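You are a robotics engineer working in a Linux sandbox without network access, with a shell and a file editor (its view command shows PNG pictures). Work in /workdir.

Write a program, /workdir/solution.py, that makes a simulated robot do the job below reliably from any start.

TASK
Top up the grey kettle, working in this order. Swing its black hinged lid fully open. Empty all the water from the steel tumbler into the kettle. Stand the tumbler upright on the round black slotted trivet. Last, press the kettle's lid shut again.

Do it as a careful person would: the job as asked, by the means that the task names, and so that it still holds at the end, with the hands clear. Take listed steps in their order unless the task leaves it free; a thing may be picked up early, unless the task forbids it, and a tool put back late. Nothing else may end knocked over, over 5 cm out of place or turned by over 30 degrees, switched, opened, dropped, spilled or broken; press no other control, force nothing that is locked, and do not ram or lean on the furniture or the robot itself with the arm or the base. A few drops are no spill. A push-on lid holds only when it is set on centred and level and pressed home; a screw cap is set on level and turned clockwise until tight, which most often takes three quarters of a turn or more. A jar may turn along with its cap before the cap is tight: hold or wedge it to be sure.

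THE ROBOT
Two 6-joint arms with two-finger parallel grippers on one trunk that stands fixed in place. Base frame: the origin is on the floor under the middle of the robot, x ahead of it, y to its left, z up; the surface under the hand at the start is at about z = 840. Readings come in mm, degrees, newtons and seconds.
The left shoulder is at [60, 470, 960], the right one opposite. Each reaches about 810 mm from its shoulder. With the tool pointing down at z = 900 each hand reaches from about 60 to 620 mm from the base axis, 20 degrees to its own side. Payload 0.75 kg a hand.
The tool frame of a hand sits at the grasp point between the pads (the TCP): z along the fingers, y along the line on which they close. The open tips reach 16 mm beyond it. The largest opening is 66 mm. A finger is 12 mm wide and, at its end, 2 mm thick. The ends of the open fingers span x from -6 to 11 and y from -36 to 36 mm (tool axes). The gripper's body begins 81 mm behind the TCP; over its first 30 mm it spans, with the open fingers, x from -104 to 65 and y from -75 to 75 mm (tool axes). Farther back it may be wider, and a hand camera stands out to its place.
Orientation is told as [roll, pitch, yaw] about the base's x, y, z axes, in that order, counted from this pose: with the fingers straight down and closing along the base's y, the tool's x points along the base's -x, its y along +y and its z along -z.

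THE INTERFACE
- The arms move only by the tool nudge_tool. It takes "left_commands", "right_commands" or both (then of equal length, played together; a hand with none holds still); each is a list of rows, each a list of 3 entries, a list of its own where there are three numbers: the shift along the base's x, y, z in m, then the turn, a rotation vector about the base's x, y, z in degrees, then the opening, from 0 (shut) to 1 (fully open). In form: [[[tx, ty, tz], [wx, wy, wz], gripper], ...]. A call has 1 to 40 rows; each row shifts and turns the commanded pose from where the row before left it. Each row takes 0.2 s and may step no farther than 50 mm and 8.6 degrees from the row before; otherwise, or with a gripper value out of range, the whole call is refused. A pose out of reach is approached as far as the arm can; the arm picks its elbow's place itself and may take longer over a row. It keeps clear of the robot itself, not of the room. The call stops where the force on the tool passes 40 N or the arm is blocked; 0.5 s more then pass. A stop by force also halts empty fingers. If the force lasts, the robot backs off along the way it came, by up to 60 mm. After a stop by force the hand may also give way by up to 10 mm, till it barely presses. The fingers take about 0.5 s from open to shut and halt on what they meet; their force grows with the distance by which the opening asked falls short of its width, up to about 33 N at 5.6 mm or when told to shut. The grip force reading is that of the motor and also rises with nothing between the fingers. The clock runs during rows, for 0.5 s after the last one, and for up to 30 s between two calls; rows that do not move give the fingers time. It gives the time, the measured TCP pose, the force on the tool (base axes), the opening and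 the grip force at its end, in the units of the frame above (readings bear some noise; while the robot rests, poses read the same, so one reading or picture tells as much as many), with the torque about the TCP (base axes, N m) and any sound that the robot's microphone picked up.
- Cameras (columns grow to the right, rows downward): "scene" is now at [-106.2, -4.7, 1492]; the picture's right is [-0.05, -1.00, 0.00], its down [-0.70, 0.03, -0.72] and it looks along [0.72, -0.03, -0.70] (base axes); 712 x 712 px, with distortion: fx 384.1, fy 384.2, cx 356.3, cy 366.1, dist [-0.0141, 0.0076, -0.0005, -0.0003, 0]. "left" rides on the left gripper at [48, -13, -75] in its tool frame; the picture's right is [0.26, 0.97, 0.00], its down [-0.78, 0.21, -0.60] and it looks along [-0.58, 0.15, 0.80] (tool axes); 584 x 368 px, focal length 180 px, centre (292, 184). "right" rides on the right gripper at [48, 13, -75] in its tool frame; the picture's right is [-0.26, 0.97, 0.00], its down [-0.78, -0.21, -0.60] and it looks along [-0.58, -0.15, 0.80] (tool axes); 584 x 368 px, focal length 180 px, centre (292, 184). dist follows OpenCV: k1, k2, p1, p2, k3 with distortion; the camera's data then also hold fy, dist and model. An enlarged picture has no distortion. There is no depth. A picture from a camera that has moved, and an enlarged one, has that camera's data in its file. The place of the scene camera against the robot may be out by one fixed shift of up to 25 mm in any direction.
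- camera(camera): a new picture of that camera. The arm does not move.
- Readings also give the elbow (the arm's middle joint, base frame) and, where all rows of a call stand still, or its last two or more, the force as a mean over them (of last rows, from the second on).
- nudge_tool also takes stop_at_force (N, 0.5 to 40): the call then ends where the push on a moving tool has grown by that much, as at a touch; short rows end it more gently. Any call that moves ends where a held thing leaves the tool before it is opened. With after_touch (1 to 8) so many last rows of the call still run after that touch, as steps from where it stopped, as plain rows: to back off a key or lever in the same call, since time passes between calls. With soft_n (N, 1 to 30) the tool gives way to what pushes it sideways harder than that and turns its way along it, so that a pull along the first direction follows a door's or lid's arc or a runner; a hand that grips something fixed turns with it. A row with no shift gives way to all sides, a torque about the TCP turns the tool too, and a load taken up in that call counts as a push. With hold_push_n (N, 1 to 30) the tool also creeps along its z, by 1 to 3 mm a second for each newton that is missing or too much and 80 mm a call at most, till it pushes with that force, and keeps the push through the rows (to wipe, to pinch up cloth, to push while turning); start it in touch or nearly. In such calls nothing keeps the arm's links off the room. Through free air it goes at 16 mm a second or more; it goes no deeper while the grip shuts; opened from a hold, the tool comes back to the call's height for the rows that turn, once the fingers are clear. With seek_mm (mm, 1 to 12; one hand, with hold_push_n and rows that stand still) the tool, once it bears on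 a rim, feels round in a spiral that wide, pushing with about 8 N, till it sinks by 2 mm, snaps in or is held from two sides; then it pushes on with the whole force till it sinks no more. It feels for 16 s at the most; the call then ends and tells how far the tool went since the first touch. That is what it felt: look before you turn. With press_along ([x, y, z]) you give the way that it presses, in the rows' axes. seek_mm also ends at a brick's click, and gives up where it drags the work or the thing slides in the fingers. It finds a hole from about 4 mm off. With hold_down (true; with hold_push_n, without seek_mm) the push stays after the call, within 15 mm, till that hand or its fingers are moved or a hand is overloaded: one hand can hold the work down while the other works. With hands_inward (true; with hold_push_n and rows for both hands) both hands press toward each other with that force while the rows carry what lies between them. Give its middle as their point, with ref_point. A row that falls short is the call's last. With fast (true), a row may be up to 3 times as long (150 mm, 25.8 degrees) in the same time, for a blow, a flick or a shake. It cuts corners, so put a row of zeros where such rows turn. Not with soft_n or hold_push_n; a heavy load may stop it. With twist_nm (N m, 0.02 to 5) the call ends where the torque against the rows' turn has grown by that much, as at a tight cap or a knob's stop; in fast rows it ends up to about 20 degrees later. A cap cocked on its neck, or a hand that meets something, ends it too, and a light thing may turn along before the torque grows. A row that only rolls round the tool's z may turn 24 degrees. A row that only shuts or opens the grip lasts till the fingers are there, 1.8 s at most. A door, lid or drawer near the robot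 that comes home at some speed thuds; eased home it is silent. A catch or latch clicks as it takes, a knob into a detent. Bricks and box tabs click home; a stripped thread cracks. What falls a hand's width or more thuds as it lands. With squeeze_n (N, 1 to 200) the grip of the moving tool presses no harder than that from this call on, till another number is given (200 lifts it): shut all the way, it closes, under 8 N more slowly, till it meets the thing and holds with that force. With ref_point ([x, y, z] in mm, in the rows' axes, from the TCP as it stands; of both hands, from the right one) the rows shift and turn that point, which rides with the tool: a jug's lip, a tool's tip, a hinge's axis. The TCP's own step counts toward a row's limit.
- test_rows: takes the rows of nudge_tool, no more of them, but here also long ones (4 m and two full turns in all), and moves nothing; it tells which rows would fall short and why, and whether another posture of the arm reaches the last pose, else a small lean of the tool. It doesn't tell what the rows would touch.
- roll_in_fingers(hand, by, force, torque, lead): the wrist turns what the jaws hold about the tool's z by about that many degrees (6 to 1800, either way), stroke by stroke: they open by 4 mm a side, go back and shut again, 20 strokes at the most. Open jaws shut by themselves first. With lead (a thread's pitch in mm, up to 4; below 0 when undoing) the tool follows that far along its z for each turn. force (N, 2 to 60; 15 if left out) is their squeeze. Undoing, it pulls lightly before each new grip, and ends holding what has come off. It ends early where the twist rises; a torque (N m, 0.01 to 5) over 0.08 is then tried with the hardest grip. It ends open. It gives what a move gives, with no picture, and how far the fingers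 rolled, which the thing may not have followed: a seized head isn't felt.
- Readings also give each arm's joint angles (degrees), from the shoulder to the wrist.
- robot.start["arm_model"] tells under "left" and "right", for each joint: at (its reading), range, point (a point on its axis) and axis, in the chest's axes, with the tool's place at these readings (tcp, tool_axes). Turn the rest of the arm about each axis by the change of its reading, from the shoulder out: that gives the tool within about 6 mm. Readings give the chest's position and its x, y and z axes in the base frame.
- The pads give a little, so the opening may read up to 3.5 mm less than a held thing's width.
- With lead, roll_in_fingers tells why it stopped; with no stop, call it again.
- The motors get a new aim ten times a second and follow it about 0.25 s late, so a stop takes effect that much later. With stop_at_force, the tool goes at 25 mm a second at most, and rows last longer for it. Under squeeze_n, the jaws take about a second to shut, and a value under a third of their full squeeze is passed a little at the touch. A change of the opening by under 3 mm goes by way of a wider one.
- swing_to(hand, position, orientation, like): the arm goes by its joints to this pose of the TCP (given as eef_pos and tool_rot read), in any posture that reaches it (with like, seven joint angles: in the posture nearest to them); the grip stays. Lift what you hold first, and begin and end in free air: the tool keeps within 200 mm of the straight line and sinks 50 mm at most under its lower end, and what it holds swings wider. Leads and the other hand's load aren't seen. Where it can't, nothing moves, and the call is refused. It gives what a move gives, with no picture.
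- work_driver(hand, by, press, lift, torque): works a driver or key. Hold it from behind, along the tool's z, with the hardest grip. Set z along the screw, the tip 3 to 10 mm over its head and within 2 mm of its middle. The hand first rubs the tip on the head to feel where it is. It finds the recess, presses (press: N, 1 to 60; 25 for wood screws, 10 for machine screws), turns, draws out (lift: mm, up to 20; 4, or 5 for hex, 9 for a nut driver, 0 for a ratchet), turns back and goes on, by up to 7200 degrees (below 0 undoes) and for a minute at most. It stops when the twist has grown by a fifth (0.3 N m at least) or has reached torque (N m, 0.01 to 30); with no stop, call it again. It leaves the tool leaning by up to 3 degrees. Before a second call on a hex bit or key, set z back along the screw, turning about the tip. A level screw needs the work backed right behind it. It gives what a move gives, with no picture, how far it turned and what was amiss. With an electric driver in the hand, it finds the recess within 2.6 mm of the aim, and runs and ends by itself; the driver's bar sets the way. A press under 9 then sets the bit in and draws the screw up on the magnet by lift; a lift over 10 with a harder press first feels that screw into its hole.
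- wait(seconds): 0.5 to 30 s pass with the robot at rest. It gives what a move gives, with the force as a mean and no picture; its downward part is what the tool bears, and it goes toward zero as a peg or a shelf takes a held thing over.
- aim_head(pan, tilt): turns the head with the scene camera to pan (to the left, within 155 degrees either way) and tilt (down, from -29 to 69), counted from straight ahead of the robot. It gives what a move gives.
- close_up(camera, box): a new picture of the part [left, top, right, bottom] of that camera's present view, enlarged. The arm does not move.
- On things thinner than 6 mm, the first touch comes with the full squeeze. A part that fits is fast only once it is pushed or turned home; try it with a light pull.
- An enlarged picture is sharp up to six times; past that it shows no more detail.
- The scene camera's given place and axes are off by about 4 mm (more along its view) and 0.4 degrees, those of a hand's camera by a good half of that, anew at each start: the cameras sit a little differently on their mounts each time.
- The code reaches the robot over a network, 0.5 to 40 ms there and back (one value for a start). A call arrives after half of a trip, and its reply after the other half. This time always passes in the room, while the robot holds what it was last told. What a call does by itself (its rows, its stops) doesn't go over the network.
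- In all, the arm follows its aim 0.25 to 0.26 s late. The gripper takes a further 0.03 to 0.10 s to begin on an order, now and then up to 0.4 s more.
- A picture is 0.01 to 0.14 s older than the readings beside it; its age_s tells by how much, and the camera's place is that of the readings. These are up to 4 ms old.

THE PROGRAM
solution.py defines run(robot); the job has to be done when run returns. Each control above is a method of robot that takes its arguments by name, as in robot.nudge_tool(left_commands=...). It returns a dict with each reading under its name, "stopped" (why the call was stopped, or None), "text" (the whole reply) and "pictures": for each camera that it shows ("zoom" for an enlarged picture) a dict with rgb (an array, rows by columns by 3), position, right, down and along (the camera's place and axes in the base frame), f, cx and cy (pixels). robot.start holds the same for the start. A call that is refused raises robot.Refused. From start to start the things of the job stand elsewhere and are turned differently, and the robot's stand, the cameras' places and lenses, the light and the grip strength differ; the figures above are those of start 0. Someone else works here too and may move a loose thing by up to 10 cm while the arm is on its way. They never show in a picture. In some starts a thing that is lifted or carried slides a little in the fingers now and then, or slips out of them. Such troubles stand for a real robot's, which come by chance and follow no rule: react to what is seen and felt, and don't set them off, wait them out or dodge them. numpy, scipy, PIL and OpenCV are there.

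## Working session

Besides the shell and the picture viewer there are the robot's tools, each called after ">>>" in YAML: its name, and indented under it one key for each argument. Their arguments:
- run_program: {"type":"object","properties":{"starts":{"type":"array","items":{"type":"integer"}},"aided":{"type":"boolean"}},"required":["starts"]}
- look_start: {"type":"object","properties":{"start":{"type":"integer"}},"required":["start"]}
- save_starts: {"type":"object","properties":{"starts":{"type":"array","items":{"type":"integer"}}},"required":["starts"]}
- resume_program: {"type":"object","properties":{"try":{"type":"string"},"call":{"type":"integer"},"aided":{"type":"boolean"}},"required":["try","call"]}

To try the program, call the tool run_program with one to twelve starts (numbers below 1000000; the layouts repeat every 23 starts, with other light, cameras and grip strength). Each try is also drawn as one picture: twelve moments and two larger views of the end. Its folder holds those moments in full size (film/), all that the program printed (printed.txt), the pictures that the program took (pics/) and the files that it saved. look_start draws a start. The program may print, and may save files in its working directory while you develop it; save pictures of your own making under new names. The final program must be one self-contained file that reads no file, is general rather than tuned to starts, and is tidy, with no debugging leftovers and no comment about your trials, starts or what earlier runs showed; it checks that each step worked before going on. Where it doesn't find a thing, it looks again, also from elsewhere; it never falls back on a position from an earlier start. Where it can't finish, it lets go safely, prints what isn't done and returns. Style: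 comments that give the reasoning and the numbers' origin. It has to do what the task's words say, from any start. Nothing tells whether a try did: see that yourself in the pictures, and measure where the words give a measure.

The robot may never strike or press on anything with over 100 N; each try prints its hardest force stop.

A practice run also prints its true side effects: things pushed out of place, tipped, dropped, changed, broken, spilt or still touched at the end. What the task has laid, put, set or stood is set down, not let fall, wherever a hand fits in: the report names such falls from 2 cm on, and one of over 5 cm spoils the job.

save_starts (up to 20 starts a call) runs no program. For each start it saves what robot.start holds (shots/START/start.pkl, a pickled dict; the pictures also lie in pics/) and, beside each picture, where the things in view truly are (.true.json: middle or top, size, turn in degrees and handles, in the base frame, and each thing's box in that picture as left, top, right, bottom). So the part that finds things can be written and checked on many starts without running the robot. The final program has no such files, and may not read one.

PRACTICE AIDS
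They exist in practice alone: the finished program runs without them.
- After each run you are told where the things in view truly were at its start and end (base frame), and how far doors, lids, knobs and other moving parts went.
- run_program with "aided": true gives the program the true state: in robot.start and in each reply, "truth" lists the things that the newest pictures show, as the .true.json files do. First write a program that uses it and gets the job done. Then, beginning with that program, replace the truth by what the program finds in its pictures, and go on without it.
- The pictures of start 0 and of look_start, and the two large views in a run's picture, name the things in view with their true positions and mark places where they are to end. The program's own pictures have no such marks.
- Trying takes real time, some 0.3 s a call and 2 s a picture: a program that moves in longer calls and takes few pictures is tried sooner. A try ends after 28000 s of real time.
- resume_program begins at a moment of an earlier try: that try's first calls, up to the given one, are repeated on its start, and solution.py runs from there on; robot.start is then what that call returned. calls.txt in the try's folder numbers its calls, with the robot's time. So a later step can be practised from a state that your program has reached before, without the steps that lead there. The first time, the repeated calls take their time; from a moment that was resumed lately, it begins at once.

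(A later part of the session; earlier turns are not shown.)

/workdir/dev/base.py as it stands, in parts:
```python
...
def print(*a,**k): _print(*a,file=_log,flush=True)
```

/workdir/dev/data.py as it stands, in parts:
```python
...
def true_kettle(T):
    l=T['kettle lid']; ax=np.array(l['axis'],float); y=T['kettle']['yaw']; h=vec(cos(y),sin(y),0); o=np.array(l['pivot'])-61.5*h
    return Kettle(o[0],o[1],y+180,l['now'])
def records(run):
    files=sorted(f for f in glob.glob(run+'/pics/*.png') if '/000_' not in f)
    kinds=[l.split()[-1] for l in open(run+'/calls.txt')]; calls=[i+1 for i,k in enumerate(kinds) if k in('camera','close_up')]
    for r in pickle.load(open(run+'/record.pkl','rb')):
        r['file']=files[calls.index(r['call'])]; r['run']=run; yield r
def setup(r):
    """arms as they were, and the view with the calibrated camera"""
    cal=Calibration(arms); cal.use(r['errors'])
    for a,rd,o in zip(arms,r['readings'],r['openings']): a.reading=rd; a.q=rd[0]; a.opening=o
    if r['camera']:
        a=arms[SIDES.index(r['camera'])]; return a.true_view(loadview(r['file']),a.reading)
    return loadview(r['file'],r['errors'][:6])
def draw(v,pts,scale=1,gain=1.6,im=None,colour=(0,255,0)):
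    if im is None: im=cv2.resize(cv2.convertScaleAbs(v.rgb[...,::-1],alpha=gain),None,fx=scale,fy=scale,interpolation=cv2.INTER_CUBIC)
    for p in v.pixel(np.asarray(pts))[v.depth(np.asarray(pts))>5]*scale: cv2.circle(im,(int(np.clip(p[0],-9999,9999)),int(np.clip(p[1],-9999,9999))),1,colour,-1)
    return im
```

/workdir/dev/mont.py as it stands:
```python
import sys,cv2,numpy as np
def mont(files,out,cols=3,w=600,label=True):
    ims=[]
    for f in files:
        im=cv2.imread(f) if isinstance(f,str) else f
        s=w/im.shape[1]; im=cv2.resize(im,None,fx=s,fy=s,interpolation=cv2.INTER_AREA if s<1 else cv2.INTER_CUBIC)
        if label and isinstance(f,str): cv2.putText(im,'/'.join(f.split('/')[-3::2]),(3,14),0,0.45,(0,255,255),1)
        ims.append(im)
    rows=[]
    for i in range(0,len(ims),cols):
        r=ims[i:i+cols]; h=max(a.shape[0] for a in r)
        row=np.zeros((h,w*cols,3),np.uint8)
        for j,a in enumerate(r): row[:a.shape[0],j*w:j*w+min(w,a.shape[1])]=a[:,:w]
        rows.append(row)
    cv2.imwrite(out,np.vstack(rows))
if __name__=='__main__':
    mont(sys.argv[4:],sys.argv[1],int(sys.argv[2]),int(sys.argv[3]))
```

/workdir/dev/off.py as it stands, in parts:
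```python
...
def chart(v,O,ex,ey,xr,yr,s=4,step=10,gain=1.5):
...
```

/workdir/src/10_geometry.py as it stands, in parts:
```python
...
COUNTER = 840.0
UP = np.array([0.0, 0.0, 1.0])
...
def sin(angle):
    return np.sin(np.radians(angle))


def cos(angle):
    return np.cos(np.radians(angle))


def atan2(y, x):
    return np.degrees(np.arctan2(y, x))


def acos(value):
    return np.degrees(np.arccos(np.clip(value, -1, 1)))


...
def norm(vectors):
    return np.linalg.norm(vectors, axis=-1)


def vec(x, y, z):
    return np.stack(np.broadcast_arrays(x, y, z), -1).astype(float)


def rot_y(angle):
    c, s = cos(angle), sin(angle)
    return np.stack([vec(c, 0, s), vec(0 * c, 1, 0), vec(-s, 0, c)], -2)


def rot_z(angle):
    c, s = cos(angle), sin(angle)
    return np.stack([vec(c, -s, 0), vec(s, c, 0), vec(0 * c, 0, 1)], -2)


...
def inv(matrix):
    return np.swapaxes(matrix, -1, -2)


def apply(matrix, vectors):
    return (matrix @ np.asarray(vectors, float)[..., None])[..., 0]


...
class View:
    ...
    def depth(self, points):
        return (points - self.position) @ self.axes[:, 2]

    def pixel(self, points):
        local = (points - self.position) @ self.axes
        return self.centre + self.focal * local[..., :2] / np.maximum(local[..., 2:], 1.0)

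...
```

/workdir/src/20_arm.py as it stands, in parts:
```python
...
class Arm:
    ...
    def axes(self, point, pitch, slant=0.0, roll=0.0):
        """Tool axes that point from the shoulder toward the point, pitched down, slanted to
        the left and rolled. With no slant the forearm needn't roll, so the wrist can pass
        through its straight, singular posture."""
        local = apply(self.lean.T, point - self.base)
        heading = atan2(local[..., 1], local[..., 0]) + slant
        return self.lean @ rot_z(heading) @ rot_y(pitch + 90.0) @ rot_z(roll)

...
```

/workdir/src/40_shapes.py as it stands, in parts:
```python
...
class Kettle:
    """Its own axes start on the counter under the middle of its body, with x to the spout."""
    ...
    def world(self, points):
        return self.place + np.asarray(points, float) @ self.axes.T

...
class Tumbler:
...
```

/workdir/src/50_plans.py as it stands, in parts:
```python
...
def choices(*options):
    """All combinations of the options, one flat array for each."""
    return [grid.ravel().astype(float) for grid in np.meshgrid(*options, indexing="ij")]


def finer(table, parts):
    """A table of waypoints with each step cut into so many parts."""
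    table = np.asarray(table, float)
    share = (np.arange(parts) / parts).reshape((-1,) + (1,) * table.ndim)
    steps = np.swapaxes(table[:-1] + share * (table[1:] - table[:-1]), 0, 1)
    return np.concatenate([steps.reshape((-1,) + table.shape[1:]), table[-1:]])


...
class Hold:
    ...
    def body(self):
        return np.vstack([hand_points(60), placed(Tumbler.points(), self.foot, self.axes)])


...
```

View /workdir/dev/a.png

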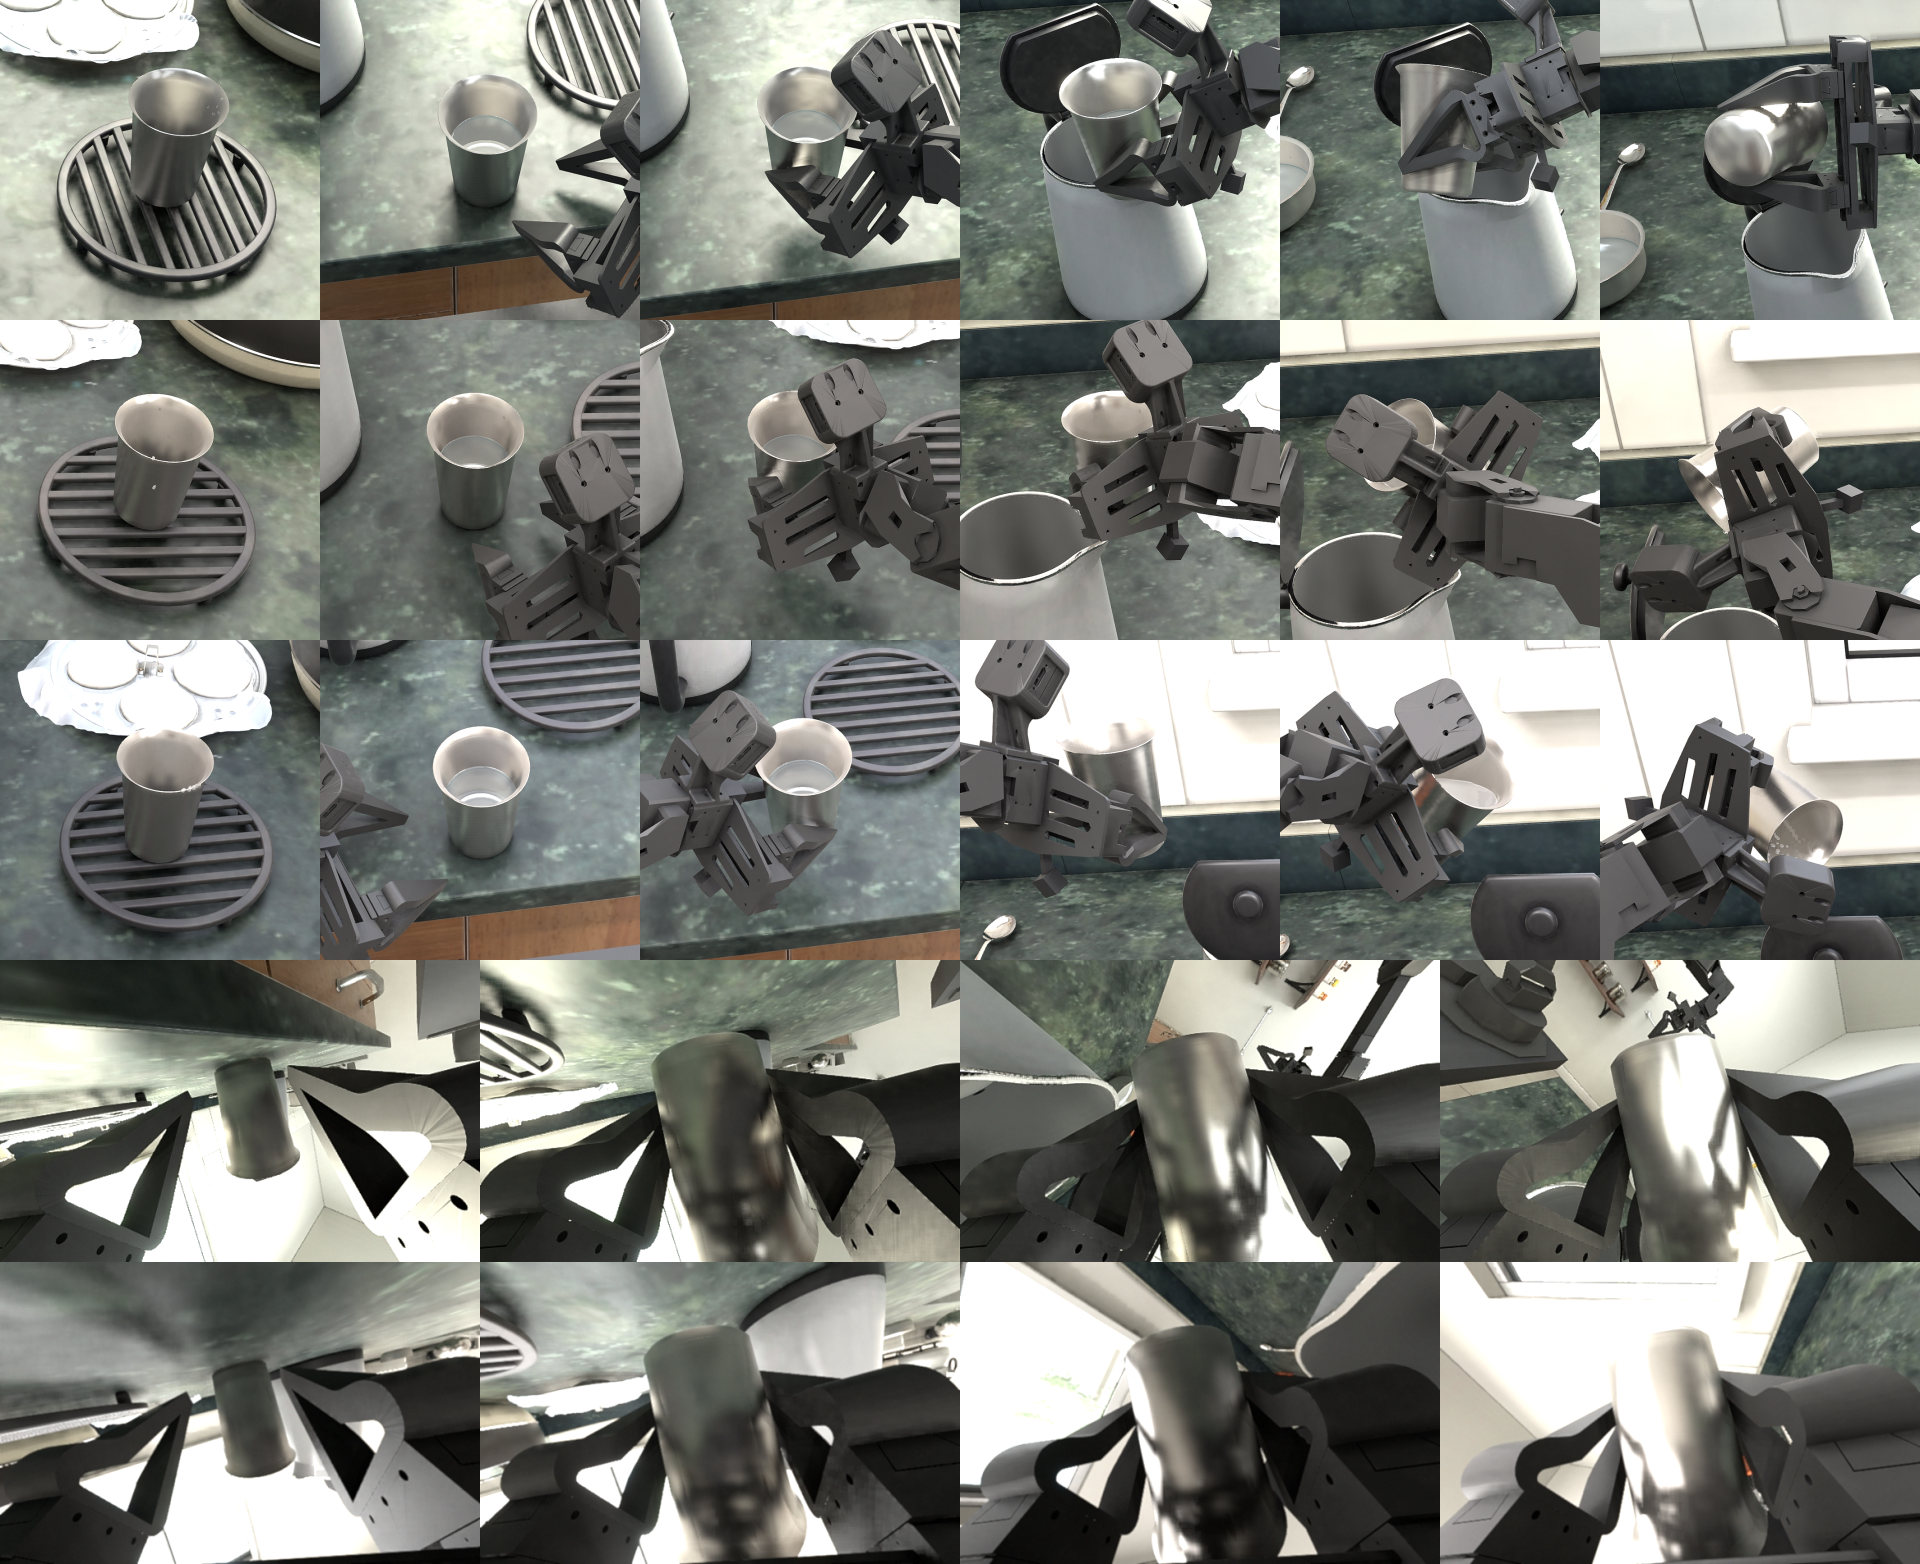

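```bash
cd /workdir; python3 - <<'EOF'
exec(open('dev/data.py').read())
def get(s,opened,tag='find kettle'):
    R=[r for r in records(f'runs/021_start{s}') if r['tag']==tag and r['errors'].any() and (r['T']['kettle lid']['now']>70)==opened]
    return setup(R[0]),true_kettle(R[0]['T'])
ims=[]
v,K=get(19,True); ims.append(chart(v,K.world([0,0,196]),K.axes[:,0],K.axes[:,1],(-100,100),(-80,80),4,gain=1.1))
v,K=get(19,False); ims.append(chart(v,K.world([0,0,200]),K.axes[:,0],K.axes[:,1],(-100,100),(-80,80),4,gain=1.5))
A=np.hstack(ims); ims=[]
v,K=get(4,False); ims.append(chart(v,K.world([0,0,0]),K.axes[:,0],UP,(-150,110),(-70,260),3,gain=1.4))
v,K=get(19,False); ims.append(chart(v,K.world([0,71,0]),K.axes[:,0],UP,(-130,130),(-70,260),3,gain=1.1))
B=np.hstack(ims); B=np.pad(B,((0,0),(0,A.shape[1]-B.shape[1]),(0,0)))
cv2.imwrite('dev/a.png',np.vstack([A,B]))
EOF
```

```text
(no output)
```

View /workdir/dev/a.png

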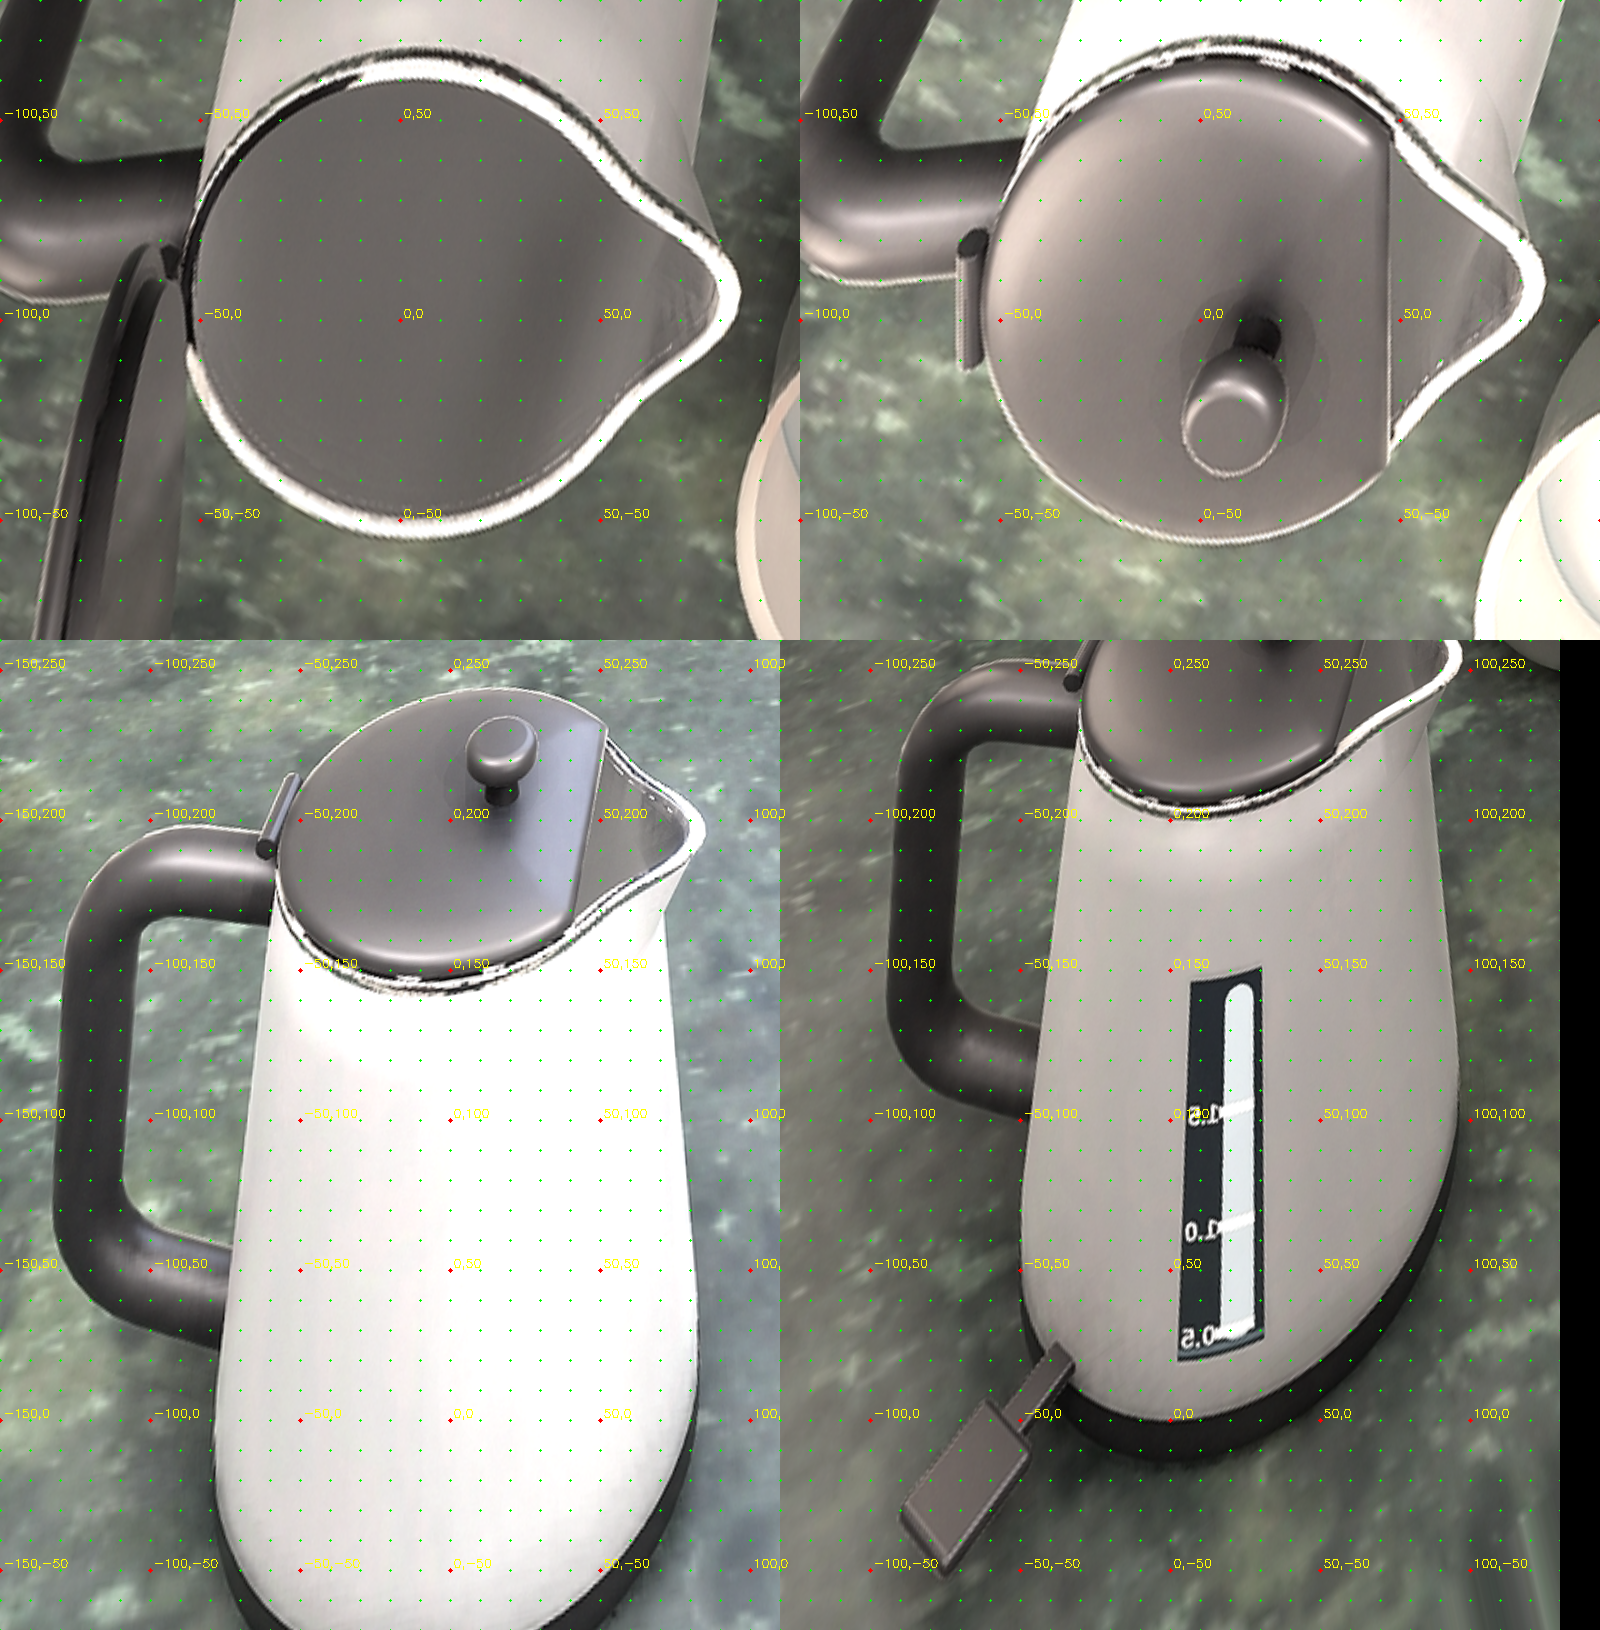

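```bash
cd /workdir; cat > src/60_outlines.py <<'EOF'


# ------------------------------------------------------------------ outlines
# An outline is a list of curves, drawn for many guesses at once: a curve is an array whose
# first axis runs over the guesses and whose second runs along it. Hidden points are NaN.

def arc(radius, z, start, end, count):
    angle = np.linspace(start, end, count, axis=-1)
    return vec(radius * cos(angle), radius * sin(angle), z)


def cone_outline(eye, low, high, count):
    """The sides of a cone about the z axis between two (height, radius), seen from the eye,
    and the angles between which its surface faces the eye."""
    (z0, r0), (z1, r1) = low, high
    half = acos((r0 + (r1 - r0) / (z1 - z0) * (eye[:, 2] - z0)) / norm(eye[:, :2]))
    facing = atan2(eye[:, 1], eye[:, 0]) + np.array([-half, half])
    z, radius = np.linspace(low, high, count).T
    return [vec(radius * cos(angle), radius * sin(angle), z) for angle in facing[..., None]], facing


def tube_outline(eye, line, radius):
    across = np.cross(np.gradient(line, axis=0), line - eye[:, None])
    return [line + side * radius * across / norm(across)[..., None] for side in (-1, 1)]


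def unless_behind_kettle(eye, curve):
    """Hide the points whose ray to the eye leads through the kettle's body."""
    ray = eye[:, None] - curve
    share = np.clip(-(curve * ray)[..., :2].sum(-1) / norm(ray[..., :2]) ** 2, 0, 1)
    nearest = curve + share[..., None] * ray
    radius = np.interp(nearest[..., 2], [0, Kettle.RIM], [Kettle.FOOT_RADIUS, Kettle.RIM_RADIUS])
    return np.where(((norm(nearest[..., :2]) < radius - 3) & (nearest[..., 2] < Kettle.RIM - 5))[..., None],
                    np.nan, curve)


G = dict(z0=25.0, r0=78.5, z1=185.0, r1=60.5, bz=10.0, br=78.0, fz=0.0, fr=77.0, rz=194.0, rr=57.7, sp=20.0, spz=0.0,
         hr=11.5, hx=0.0, hz=0.0, hz2=0.0, lr=58.0, lz=199.0, lf=42.0, lfz=203.0, kx=13.0, kz=222.0, kr=12.0, kh=4.0)


def kettle_outline(eye, x, y, heading=None, lid=None):
    """Without a heading, only the edges that look alike from all sides."""
    origin, axes = vec(x, y, COUNTER), rot_z(0 * x if heading is None else heading)
    eye = apply(inv(axes), eye - origin)
    sides, facing = cone_outline(eye, (G['z0'], G['r0']), (G['z1'], G['r1']), 28)
    angle = np.linspace(-180, 180, 73)
    spout = np.exp(-(angle / 16) ** 2) * (heading is not None)
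    radius = G['rr'] + G['sp'] * spout
    curves = sides + [arc(G['br'], G['bz'], *facing, 40), arc(G['fr'], G['fz'], *(facing + [[35], [-35]]), 24),
                      vec(radius * cos(angle), radius * sin(angle), G['rz'] + G['spz'] * spout)]
    if heading is not None:
        line = Kettle.HANDLE + vec(G['hx'] * np.array([0, 1, 1, 1, 1, 0]), 0, G['hz'] * np.array([1, 1, 1, 0, 0, 0]) + G['hz2'] * np.array([0, 0, 0, 1, 1, 1]))
        handle = tube_outline(eye, finer(line, 6), G['hr'])
        curves += [unless_behind_kettle(eye, curve) for curve in handle]
        corner = acos(G['lf'] / G['lr'])
        parts = [arc(G['lr'], G['lz'], corner, 360 - corner, 48), vec(G['lf'], np.linspace(-38, 38, 16), G['lfz'])]
        # The knob is a disc with a rounded edge: its outline lies above or below its middle.
        knob = arc(G['kr'], G['kz'], 0, 360, 21) + [G['kx'], 0, 0]
        toward = apply(rot_y(lid), eye - Kettle.HINGE) + Kettle.HINGE - Kettle.KNOB
        toward /= norm(toward)[:, None]
        lift = -G['kh'] * np.tanh(3 * toward[:, 2:] * (toward[:, :2] @ (knob - Kettle.KNOB)[:, :2].T) / G['kr'])
        parts.append(np.where(toward[:, 2, None, None] > -0.3, knob + vec(0, 0, lift), np.nan))
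        curves += [Kettle.HINGE + (part - Kettle.HINGE) @ rot_y(lid) for part in parts]
    return [origin[:, None] + curve @ inv(axes) for curve in curves]


H = dict(z0=3.0, r0=27.5, z1=85.0, r1=33.8, fz=1.0, fr=27.0, rz=97.0, rr=38.0, tr=90.0, tz=15.0, ti=82.0, tiz=18.0)


def tumbler_outline(eye, foot, axes):
    eye = apply(inv(axes), eye - foot)
    sides, facing = cone_outline(eye, (H['z0'], H['r0']), (H['z1'], H['r1']), 18)
    # The far half of a ring shows only from beyond that end.
    rim = np.where(eye[:, 2] > Tumbler.HEIGHT, facing.mean(0) + [[-180], [180]], facing)
    base = np.where(eye[:, 2] < 0, facing.mean(0) + [[-180], [180]], facing)
    curves = sides + [arc(H['rr'], H['rz'], *rim, 48), arc(H['fr'], H['fz'], *base, 20)]
    return [foot[:, None] + curve @ inv(axes) for curve in curves]


def trivet_outline(eye, x, y):
    return [vec(x, y, COUNTER)[:, None] + arc(radius, z, 0, 360, 73) for radius, z in ((H['tr'], H['tz']), (H['ti'], H['tiz']))]


class Edges:
    """The way in which edges run at each pixel of a view, to match outlines against.

    Only an edge's direction counts, not its contrast, which varies with the light and with
    what the steel mirrors. The speckles run every way, so they add up to nothing.
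    """

    def __init__(self, view, hidden=()):
        self.view = view
        log = np.log(cv2.GaussianBlur(view.rgb.astype(np.float32), (0, 0), 1.0) + 12)
        # The black things differ from the dark counter mostly in its green tint.
        dy, dx = np.gradient(log @ np.float32([[1 / 3, -1], [1 / 3, 2], [1 / 3, -1]]), axis=(0, 1))
        xx, yy, xy = [(a * b).sum(2) for a, b in ((dx, dx), (dy, dy), (dx, dy))]
        free = np.ones(xx.shape, np.float32)
        for points in hidden:
            corners = view.pixel(points[view.depth(points) > 5]).astype(np.int32)
            if len(corners):
                cv2.fillConvexPoly(free, cv2.convexHull(corners), 0)
        # The cosine and sine of twice the direction, fading out below a step of 4 % a pixel.
        self.field = np.dstack([xx - yy, 2 * xy, xx + yy + 0.04 ** 2]) * (free / (xx + yy + 0.04 ** 2))[..., None]
        self.blurred = functools.cache(lambda blur: cv2.GaussianBlur(self.field, (0, 0), blur))

    def match(self, curves, blur):
        """For each guess, how many pieces of its outline lie on edges and how many are in view.
        Blurring the edges by so many mm lets rough guesses match too."""
        pixels = [self.view.pixel(curve) for curve in curves]
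        middle = np.hstack([p[:, 1:] + p[:, :-1] for p in pixels]) / 2 - 0.5
        dx, dy = np.moveaxis(np.nan_to_num(np.hstack([np.diff(p, axis=1) for p in pixels])), -1, 0)
        scale = self.view.focal / np.median(self.view.depth(curves[0][:, 0]))
        middle = np.nan_to_num(middle, nan=-9).astype(np.float32)
        found = cv2.remap(self.blurred(round(max(blur * scale, 0.7), 1)), middle[..., 0], middle[..., 1], cv2.INTER_LINEAR)
        along = (found[..., 0] * (dy ** 2 - dx ** 2) - found[..., 1] * 2 * dx * dy) / (dx ** 2 + dy ** 2 + 1e-9)
        return along.sum(1), found[..., 2].sum(1)


def refine(score, guess, reach):
    """Climb to the best score(guesses, blur) near the guess, in ever finer steps. reach gives
    for each number the change that moves the outline by about a millimetre."""
    steps = np.array(choices(*[[0, -1, 1]] * len(guess))).T * reach
    for size in (3, 1.5, 0.7, 0.3):
        for _ in range(6):
            index = score((guess + size * steps).T, max(size, 0.6)).argmax()
            guess = guess + size * steps[index]
            if index == 0:
                break
    return guess
EOF
cat > dev/f1.py <<'EOF'
exec(open('/workdir/dev/data.py').read())
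RUNS=sorted(glob.glob('runs/021_start*'),key=lambda r:int(r.split('start')[1]))
def fit_kettle(E,g): return refine(lambda p,b:E.match(kettle_outline(E.view.position,*p),b)[0],np.array(g,float),[1,1,.8,.7])
def up(x): return np.broadcast_to(np.eye(3),(len(x),3,3))
def fit_tumbler(E,g,z): return refine(lambda p,b:E.match(tumbler_outline(E.view.position,vec(*p,z),up(p[0])),b)[0],np.array(g,float),[1,1])
def fit_trivet(E,g): return refine(lambda p,b:E.match(trivet_outline(E.view.position,*p),b)[0],np.array(g,float),[1,1])
def show(v,curves,scale=1):
    P=np.vstack([c[0] for c in curves]); return draw(v,P[np.isfinite(P).all(1)],scale,1.3)
if __name__=='__main__':
  ims=[]
  for run in RUNS:
    R=[r for r in records(run) if r['errors'].any() and not r['camera']]; out=[]
    for opened in (0,1):
        r=[r for r in R if r['tag']=='find kettle' and (r['T']['kettle lid']['now']>70)==opened][0]; v=setup(r); E=Edges(v); K=true_kettle(r['T'])
        g=np.r_[K.place[:2],K.heading,K.lid]; t=time.time(); p=fit_kettle(E,g); C=kettle_outline(v.position,*p[:,None]); m=E.match(C,.6); out+=['K',p-g,round(float(m[0][0]/m[1][0]),2)]
        if run[-2:] in('t9','18','20'): ims.append(show(v,C))
    r=[r for r in R if r['tag']=='find tumbler'][0]; v=setup(r); E=Edges(v); g=np.array(r['T']['steel tumbler']['centre'][:2]); p=fit_tumbler(E,g,COUNTER); C=tumbler_outline(v.position,vec(*p,COUNTER)[None],up([0])); m=E.match(C,.6); out+=['T',p-g,round(float(m[0][0]/m[1][0]),2)]
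    if run[-2:] in('t9','18','20'): ims.append(show(v,C))
    r=[r for r in R if r['tag']=='find tumbler'][-1]; v=setup(r); E=Edges(v); g=np.array(r['T']['trivet']['top'][:2]); p=fit_trivet(E,g); C=trivet_outline(v.position,*p[:,None]); m=E.match(C,.6); out+=['V',p-g,round(float(m[0][0]/m[1][0]),2)]
    if run[-2:] in('t9','18','20'): ims.append(show(v,C))
    print(run[8:],*out)
  mont(ims,'dev/a.png',4,500)
EOF
time python3 dev/f1.py
```

```text
_start4 K [ 4.8 -3.8  1.  -1.3] 0.5 K [ 1.3 -4.1  0.6 -0.5] 0.51 T [-2.7 -2.6] 0.48 V [-0.4 -5.2] 0.43
_start9 K [-7.1  8.6  2.6 -1.5] 0.5 K [-10.3   6.8   1.6  -0.6] 0.51 T [-9.   4.5] 0.5 V [-7.2  6.4] 0.48
_start11 K [ 6.8  7.5  0.  -1.4] 0.53 K [ 2.3  6.3  0.7 -1.9] 0.61 T [2. 2.] 0.5 V [-2.6  5.7] 0.34
_start12 K [ 4.   3.7  1.  -1.3] 0.52 K [ 4.1  3.4  1.  -0.5] 0.52 T [-1.9  1.5] 0.56 V [0.  1.8] 0.46
_start15 K [-1.2  1.5  0.6 -1.5] 0.51 K [-4.1  0.3  1.6 -0.2] 0.5 T [-5.6  0.7] 0.49 V [-4.1  0. ] 0.46
_start16 K [ 6.5  2.3 -1.4 -0.3] 0.48 K [ 3.8  0.  -2.4 -1.5] 0.42 T [3.8 1.2] 0.5 V [ 5.7 -0.4] 0.45
_start17 K [ 5.4  2.3  0.2 -1.8] 0.53 K [ 4.9  1.5  0.9 -4.1] 0.58 T [2.6 1.5] 0.49 V [-5.   4.1] 0.35
_start18 K [11.  -4.8 -0.9 -2.1] 0.55 K [ 4.2 -5.3 -0.9 -1.8] 0.51 T [ 4.2 -1.8] 0.45 V [ 4.5 -4.5] 0.43
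_start19 K [-2.3  2.6 -2.6 -1.3] 0.5 K [-6.3  2.  -0.4 -0.2] 0.51 T [-5.5  1.5] 0.48 V [-10.7   6.3] 0.3
_start20 K [ 1.8  4.1  0.6 -1.6] 0.51 K [-2.6  3.   0.  -0.6] 0.58 T [-2.7  1.5] 0.46 V [-8.3  6. ] 0.39
_start21 K [ 6.8  3.   0.  -2. ] 0.55 K [ 6.9  3.   0.3 -2.1] 0.59 T [2.  2.2] 0.47 V [4.8 1.9] 0.48
_start22 K [ 3.3  0.3  0.6 -3.1] 0.51 K [ 4.   0.3 -0.2 -4.3] 0.58 T [-2.5  0. ] 0.47 V [-1.5 -1.2] 0.48
real	0m5.725s
user	0m5.507s
sys	0m0.314s
```

View /workdir/dev/a.png

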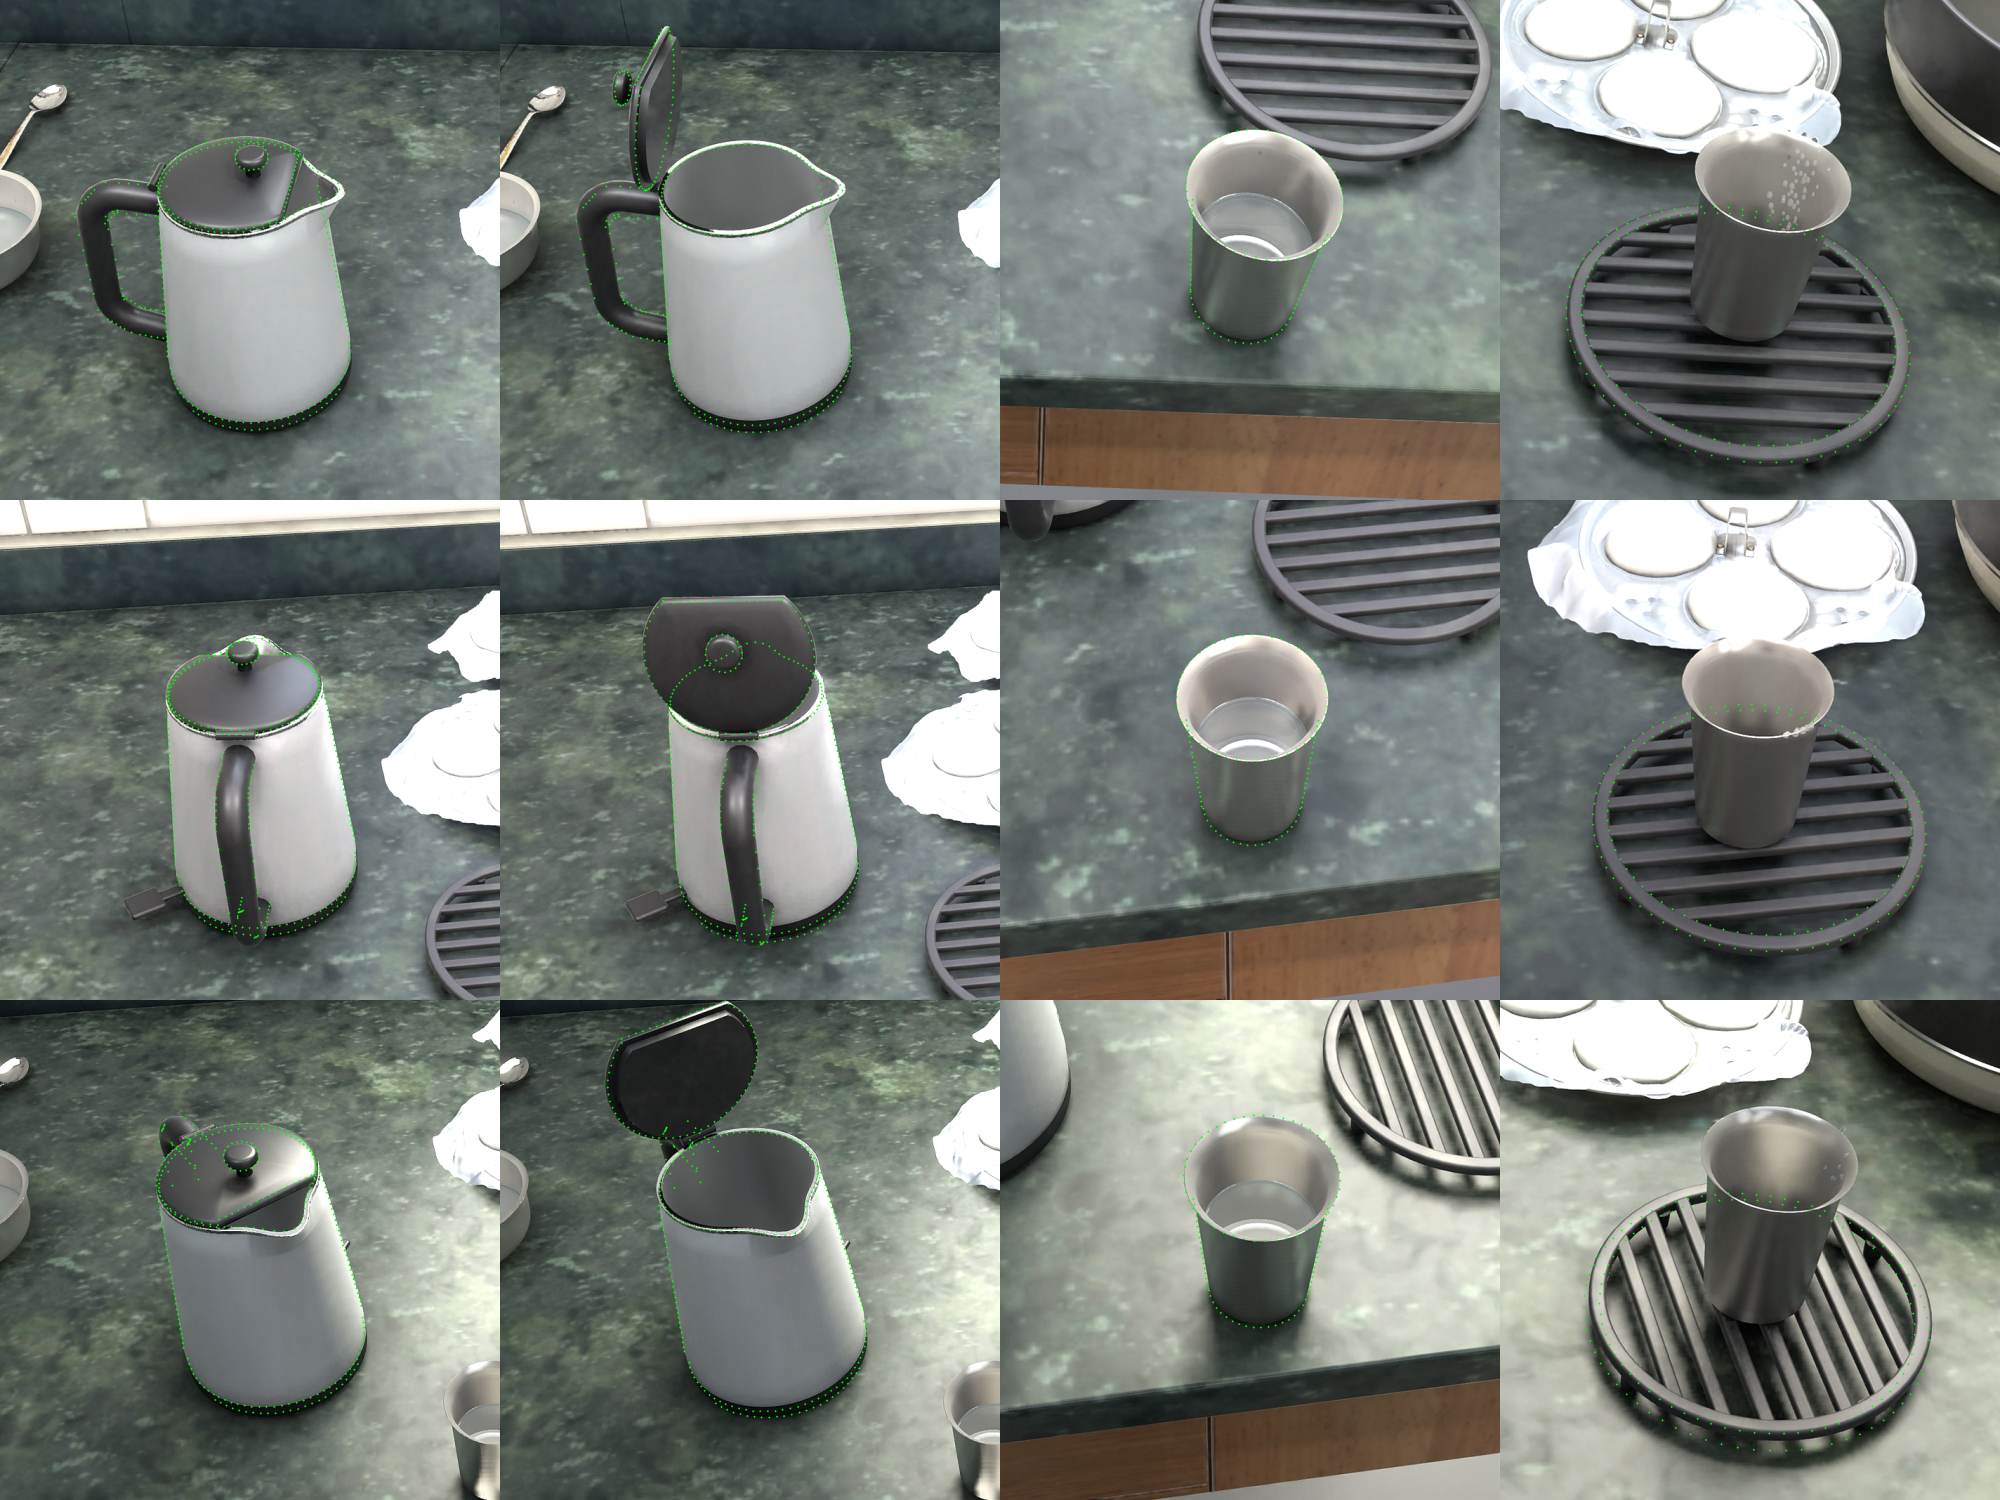

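```bash
cd /workdir; cat > dev/f2.py <<'EOF'
exec(open('/workdir/dev/f1.py').read().split("if __name__=='__main__':\n  ims")[0])
RUNS+=[f'runs/017_start{s}' for s in (0,1,2,3,5,6,7,10,13,14)]
items=[]
for run in RUNS:
    R=[r for r in records(run) if r['errors'].any() and not r['camera']]
    for opened in (0,1):
        r=[r for r in R if r['tag']=='find kettle' and (r['T']['kettle lid']['now']>70)==opened][0]; v=setup(r); E=Edges(v); K=true_kettle(r['T'])
        g=np.r_[K.place[:2],K.heading,K.lid]; p=fit_kettle(E,g); p[3]=g[3]; b=E.blurred(round(.8*v.focal/v.depth(K.place+100*UP),1)); E.blurred=(lambda b:lambda _:b)(b); E.field=None; v.rgb=None
        items.append([E,g,p,run])
def total(): return sum(E.match(kettle_outline(E.view.position,*p[:,None]),.6)[0][0] for E,g,p,_ in items)
for it in range(5):
    for k in G:
        if k in('fz','z0','z1'): continue
        x0=G[k]; vals=x0+np.array([-1.2,-.4,0,.4,1.2]); sc=[]
        for x in vals: G[k]=x; sc.append(total())
        G[k]=round(float(vals[np.argmax(sc)]),1)
    for i in items:
        E,g,p,_=i; i[2]=np.r_[refine(lambda q,b:E.match(kettle_outline(E.view.position,*q,g[3]+0*q[0]),b)[0],p[:3],[.3,.3,.3]),g[3]]
    print(round(total()/len(items),1),G,flush=True)
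for a,b in zip(items[::2],items[1::2]): print(a[3][5:],a[2]-a[1],b[2]-b[1],fit_kettle(a[0],a[2])[3]-a[1][3],fit_kettle(b[0],b[2])[3]-b[1][3])
EOF
time python3 dev/f2.py
```

```text
163.9 {'z0': 25.0, 'r0': 78.9, 'z1': 185.0, 'r1': 60.9, 'bz': 10.4, 'br': 78.0, 'fz': 0.0, 'fr': 78.2, 'rz': 194.4, 'rr': 58.9, 'sp': 18.8, 'spz': -0.4, 'hr': 11.1, 'hx': -1.2, 'hz': 1.2, 'hz2': 0.0, 'lr': 58.4, 'lz': 198.6, 'lf': 40.8, 'lfz': 201.8, 'kx': 14.2, 'kz': 220.8, 'kr': 10.8, 'kh': 2.8}
176.7 {'z0': 25.0, 'r0': 78.9, 'z1': 185.0, 'r1': 60.9, 'bz': 11.6, 'br': 78.4, 'fz': 0.0, 'fr': 79.4, 'rz': 195.6, 'rr': 58.9, 'sp': 19.2, 'spz': -1.6, 'hr': 11.1, 'hx': -2.4, 'hz': 2.4, 'hz2': -1.2, 'lr': 58.8, 'lz': 198.6, 'lf': 41.2, 'lfz': 200.6, 'kx': 13.0, 'kz': 222.0, 'kr': 9.6, 'kh': 2.4}
181.1 {'z0': 25.0, 'r0': 78.9, 'z1': 185.0, 'r1': 60.9, 'bz': 12.0, 'br': 78.4, 'fz': 0.0, 'fr': 79.8, 'rz': 195.6, 'rr': 58.9, 'sp': 18.0, 'spz': -2.0, 'hr': 11.1, 'hx': -2.4, 'hz': 2.4, 'hz2': -2.4, 'lr': 59.2, 'lz': 198.2, 'lf': 41.6, 'lfz': 199.4, 'kx': 13.4, 'kz': 222.4, 'kr': 10.0, 'kh': 2.4}
183.3 {'z0': 25.0, 'r0': 78.9, 'z1': 185.0, 'r1': 60.9, 'bz': 12.4, 'br': 78.4, 'fz': 0.0, 'fr': 79.8, 'rz': 195.6, 'rr': 58.9, 'sp': 17.6, 'spz': -2.0, 'hr': 11.1, 'hx': -2.4, 'hz': 2.4, 'hz2': -3.6, 'lr': 59.2, 'lz': 198.2, 'lf': 42.0, 'lfz': 198.2, 'kx': 13.4, 'kz': 222.8, 'kr': 10.0, 'kh': 2.4}
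184.2 {'z0': 25.0, 'r0': 78.9, 'z1': 185.0, 'r1': 60.9, 'bz': 12.8, 'br': 78.4, 'fz': 0.0, 'fr': 79.8, 'rz': 196.0, 'rr': 58.9, 'sp': 17.6, 'spz': -2.0, 'hr': 11.1, 'hx': -2.4, 'hz': 2.0, 'hz2': -4.0, 'lr': 59.2, 'lz': 198.2, 'lf': 42.0, 'lfz': 197.8, 'kx': 13.4, 'kz': 222.8, 'kr': 10.0, 'kh': 2.4}
021_start4 [ 4.2 -4.2 -0.6  0. ] [ 3.5 -4.3 -0.4  0. ] 0.0 0.0
021_start9 [-8.3  7.6  0.8  0. ] [-7.5  7.3  1.1  0. ] 0.0 -0.20999999999999375
021_start11 [5.8 7.1 0.7 0. ] [4.5 7.2 0.7 0. ] 0.21 0.0
021_start12 [2.9 3.1 0.6 0. ] [2.1 2.5 0.2 0. ] 0.21 -0.20999999999999375
021_start15 [-2.   1.  -0.1  0. ] [-1.5  0.4  0.9  0. ] 0.0 0.0
021_start16 [6.7 2.2 0.9 0. ] [ 5.3  1.5 -0.2  0. ] 0.21 2.799999999999983
021_start17 [ 5.3  2.3 -0.2  0. ] [3.9 1.  0.6 0. ] -0.21 -0.6999999999999886
021_start18 [10.3 -4.8 -0.6  0. ] [ 9.5 -5.1 -0.6  0. ] 0.48999999999999994 0.0
021_start19 [-3.1  2.6 -0.5  0. ] [-3.9  2.6  0.2  0. ] -0.21 0.0
021_start20 [0.7 3.7 0.3 0. ] [-0.3  3.2  0.5  0. ] 0.0 -0.4899999999999949
021_start21 [ 5.7  3.  -0.   0. ] [4.3 2.9 0.4 0. ] 0.0 -0.28000000000000114
021_start22 [ 2.2 -0.1  0.2  0. ] [ 2.  -0.2 -0.3  0. ] -0.21 -0.5600000000000023
017_start0 [ 6.  -2.1  0.6  0. ] [ 4.8 -1.3 -0.3  0. ] 0.2799999999999999 2.519999999999982
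017_start1 [ 0.2 -2.  -0.3  0. ] [-0.7 -2.5  0.1  0. ] 0.21 -0.20999999999999375
017_start2 [ 2.5 -0.4  0.6  0. ] [ 1.7 -0.3 -0.2  0. ] 0.0 -0.28000000000000114
017_start3 [ 1.4 -3.2  0.5  0. ] [ 0.8 -2.6  0.5  0. ] 0.48999999999999994 2.589999999999989
017_start5 [4.7 2.8 0.2 0. ] [ 3.2  2.3 -0.2  0. ] 0.21 -0.769999999999996
017_start6 [ 4.8  2.5 -0.7  0. ] [ 4.   1.7 -0.4  0. ] 0.21 0.0
017_start7 [5.  7.5 0.  0. ] [4.5 7.2 0.5 0. ] 0.2799999999999999 0.28000000000000114
017_start10 [2.  5.  0.5 0. ] [1.  4.7 0.1 0. ] -0.21 -1.259999999999991
017_start13 [ 7.4 -2.2 -0.1  0. ] [ 6.  -2.5 -0.2  0. ] 0.0 -1.0499999999999972
017_start14 [2.8 2.4 1.3 0. ] [2.  2.7 1.1 0. ] 1.0499999999999998 0.9799999999999898
real	0m29.337s
user	0m29.046s
sys	0m0.253s
```

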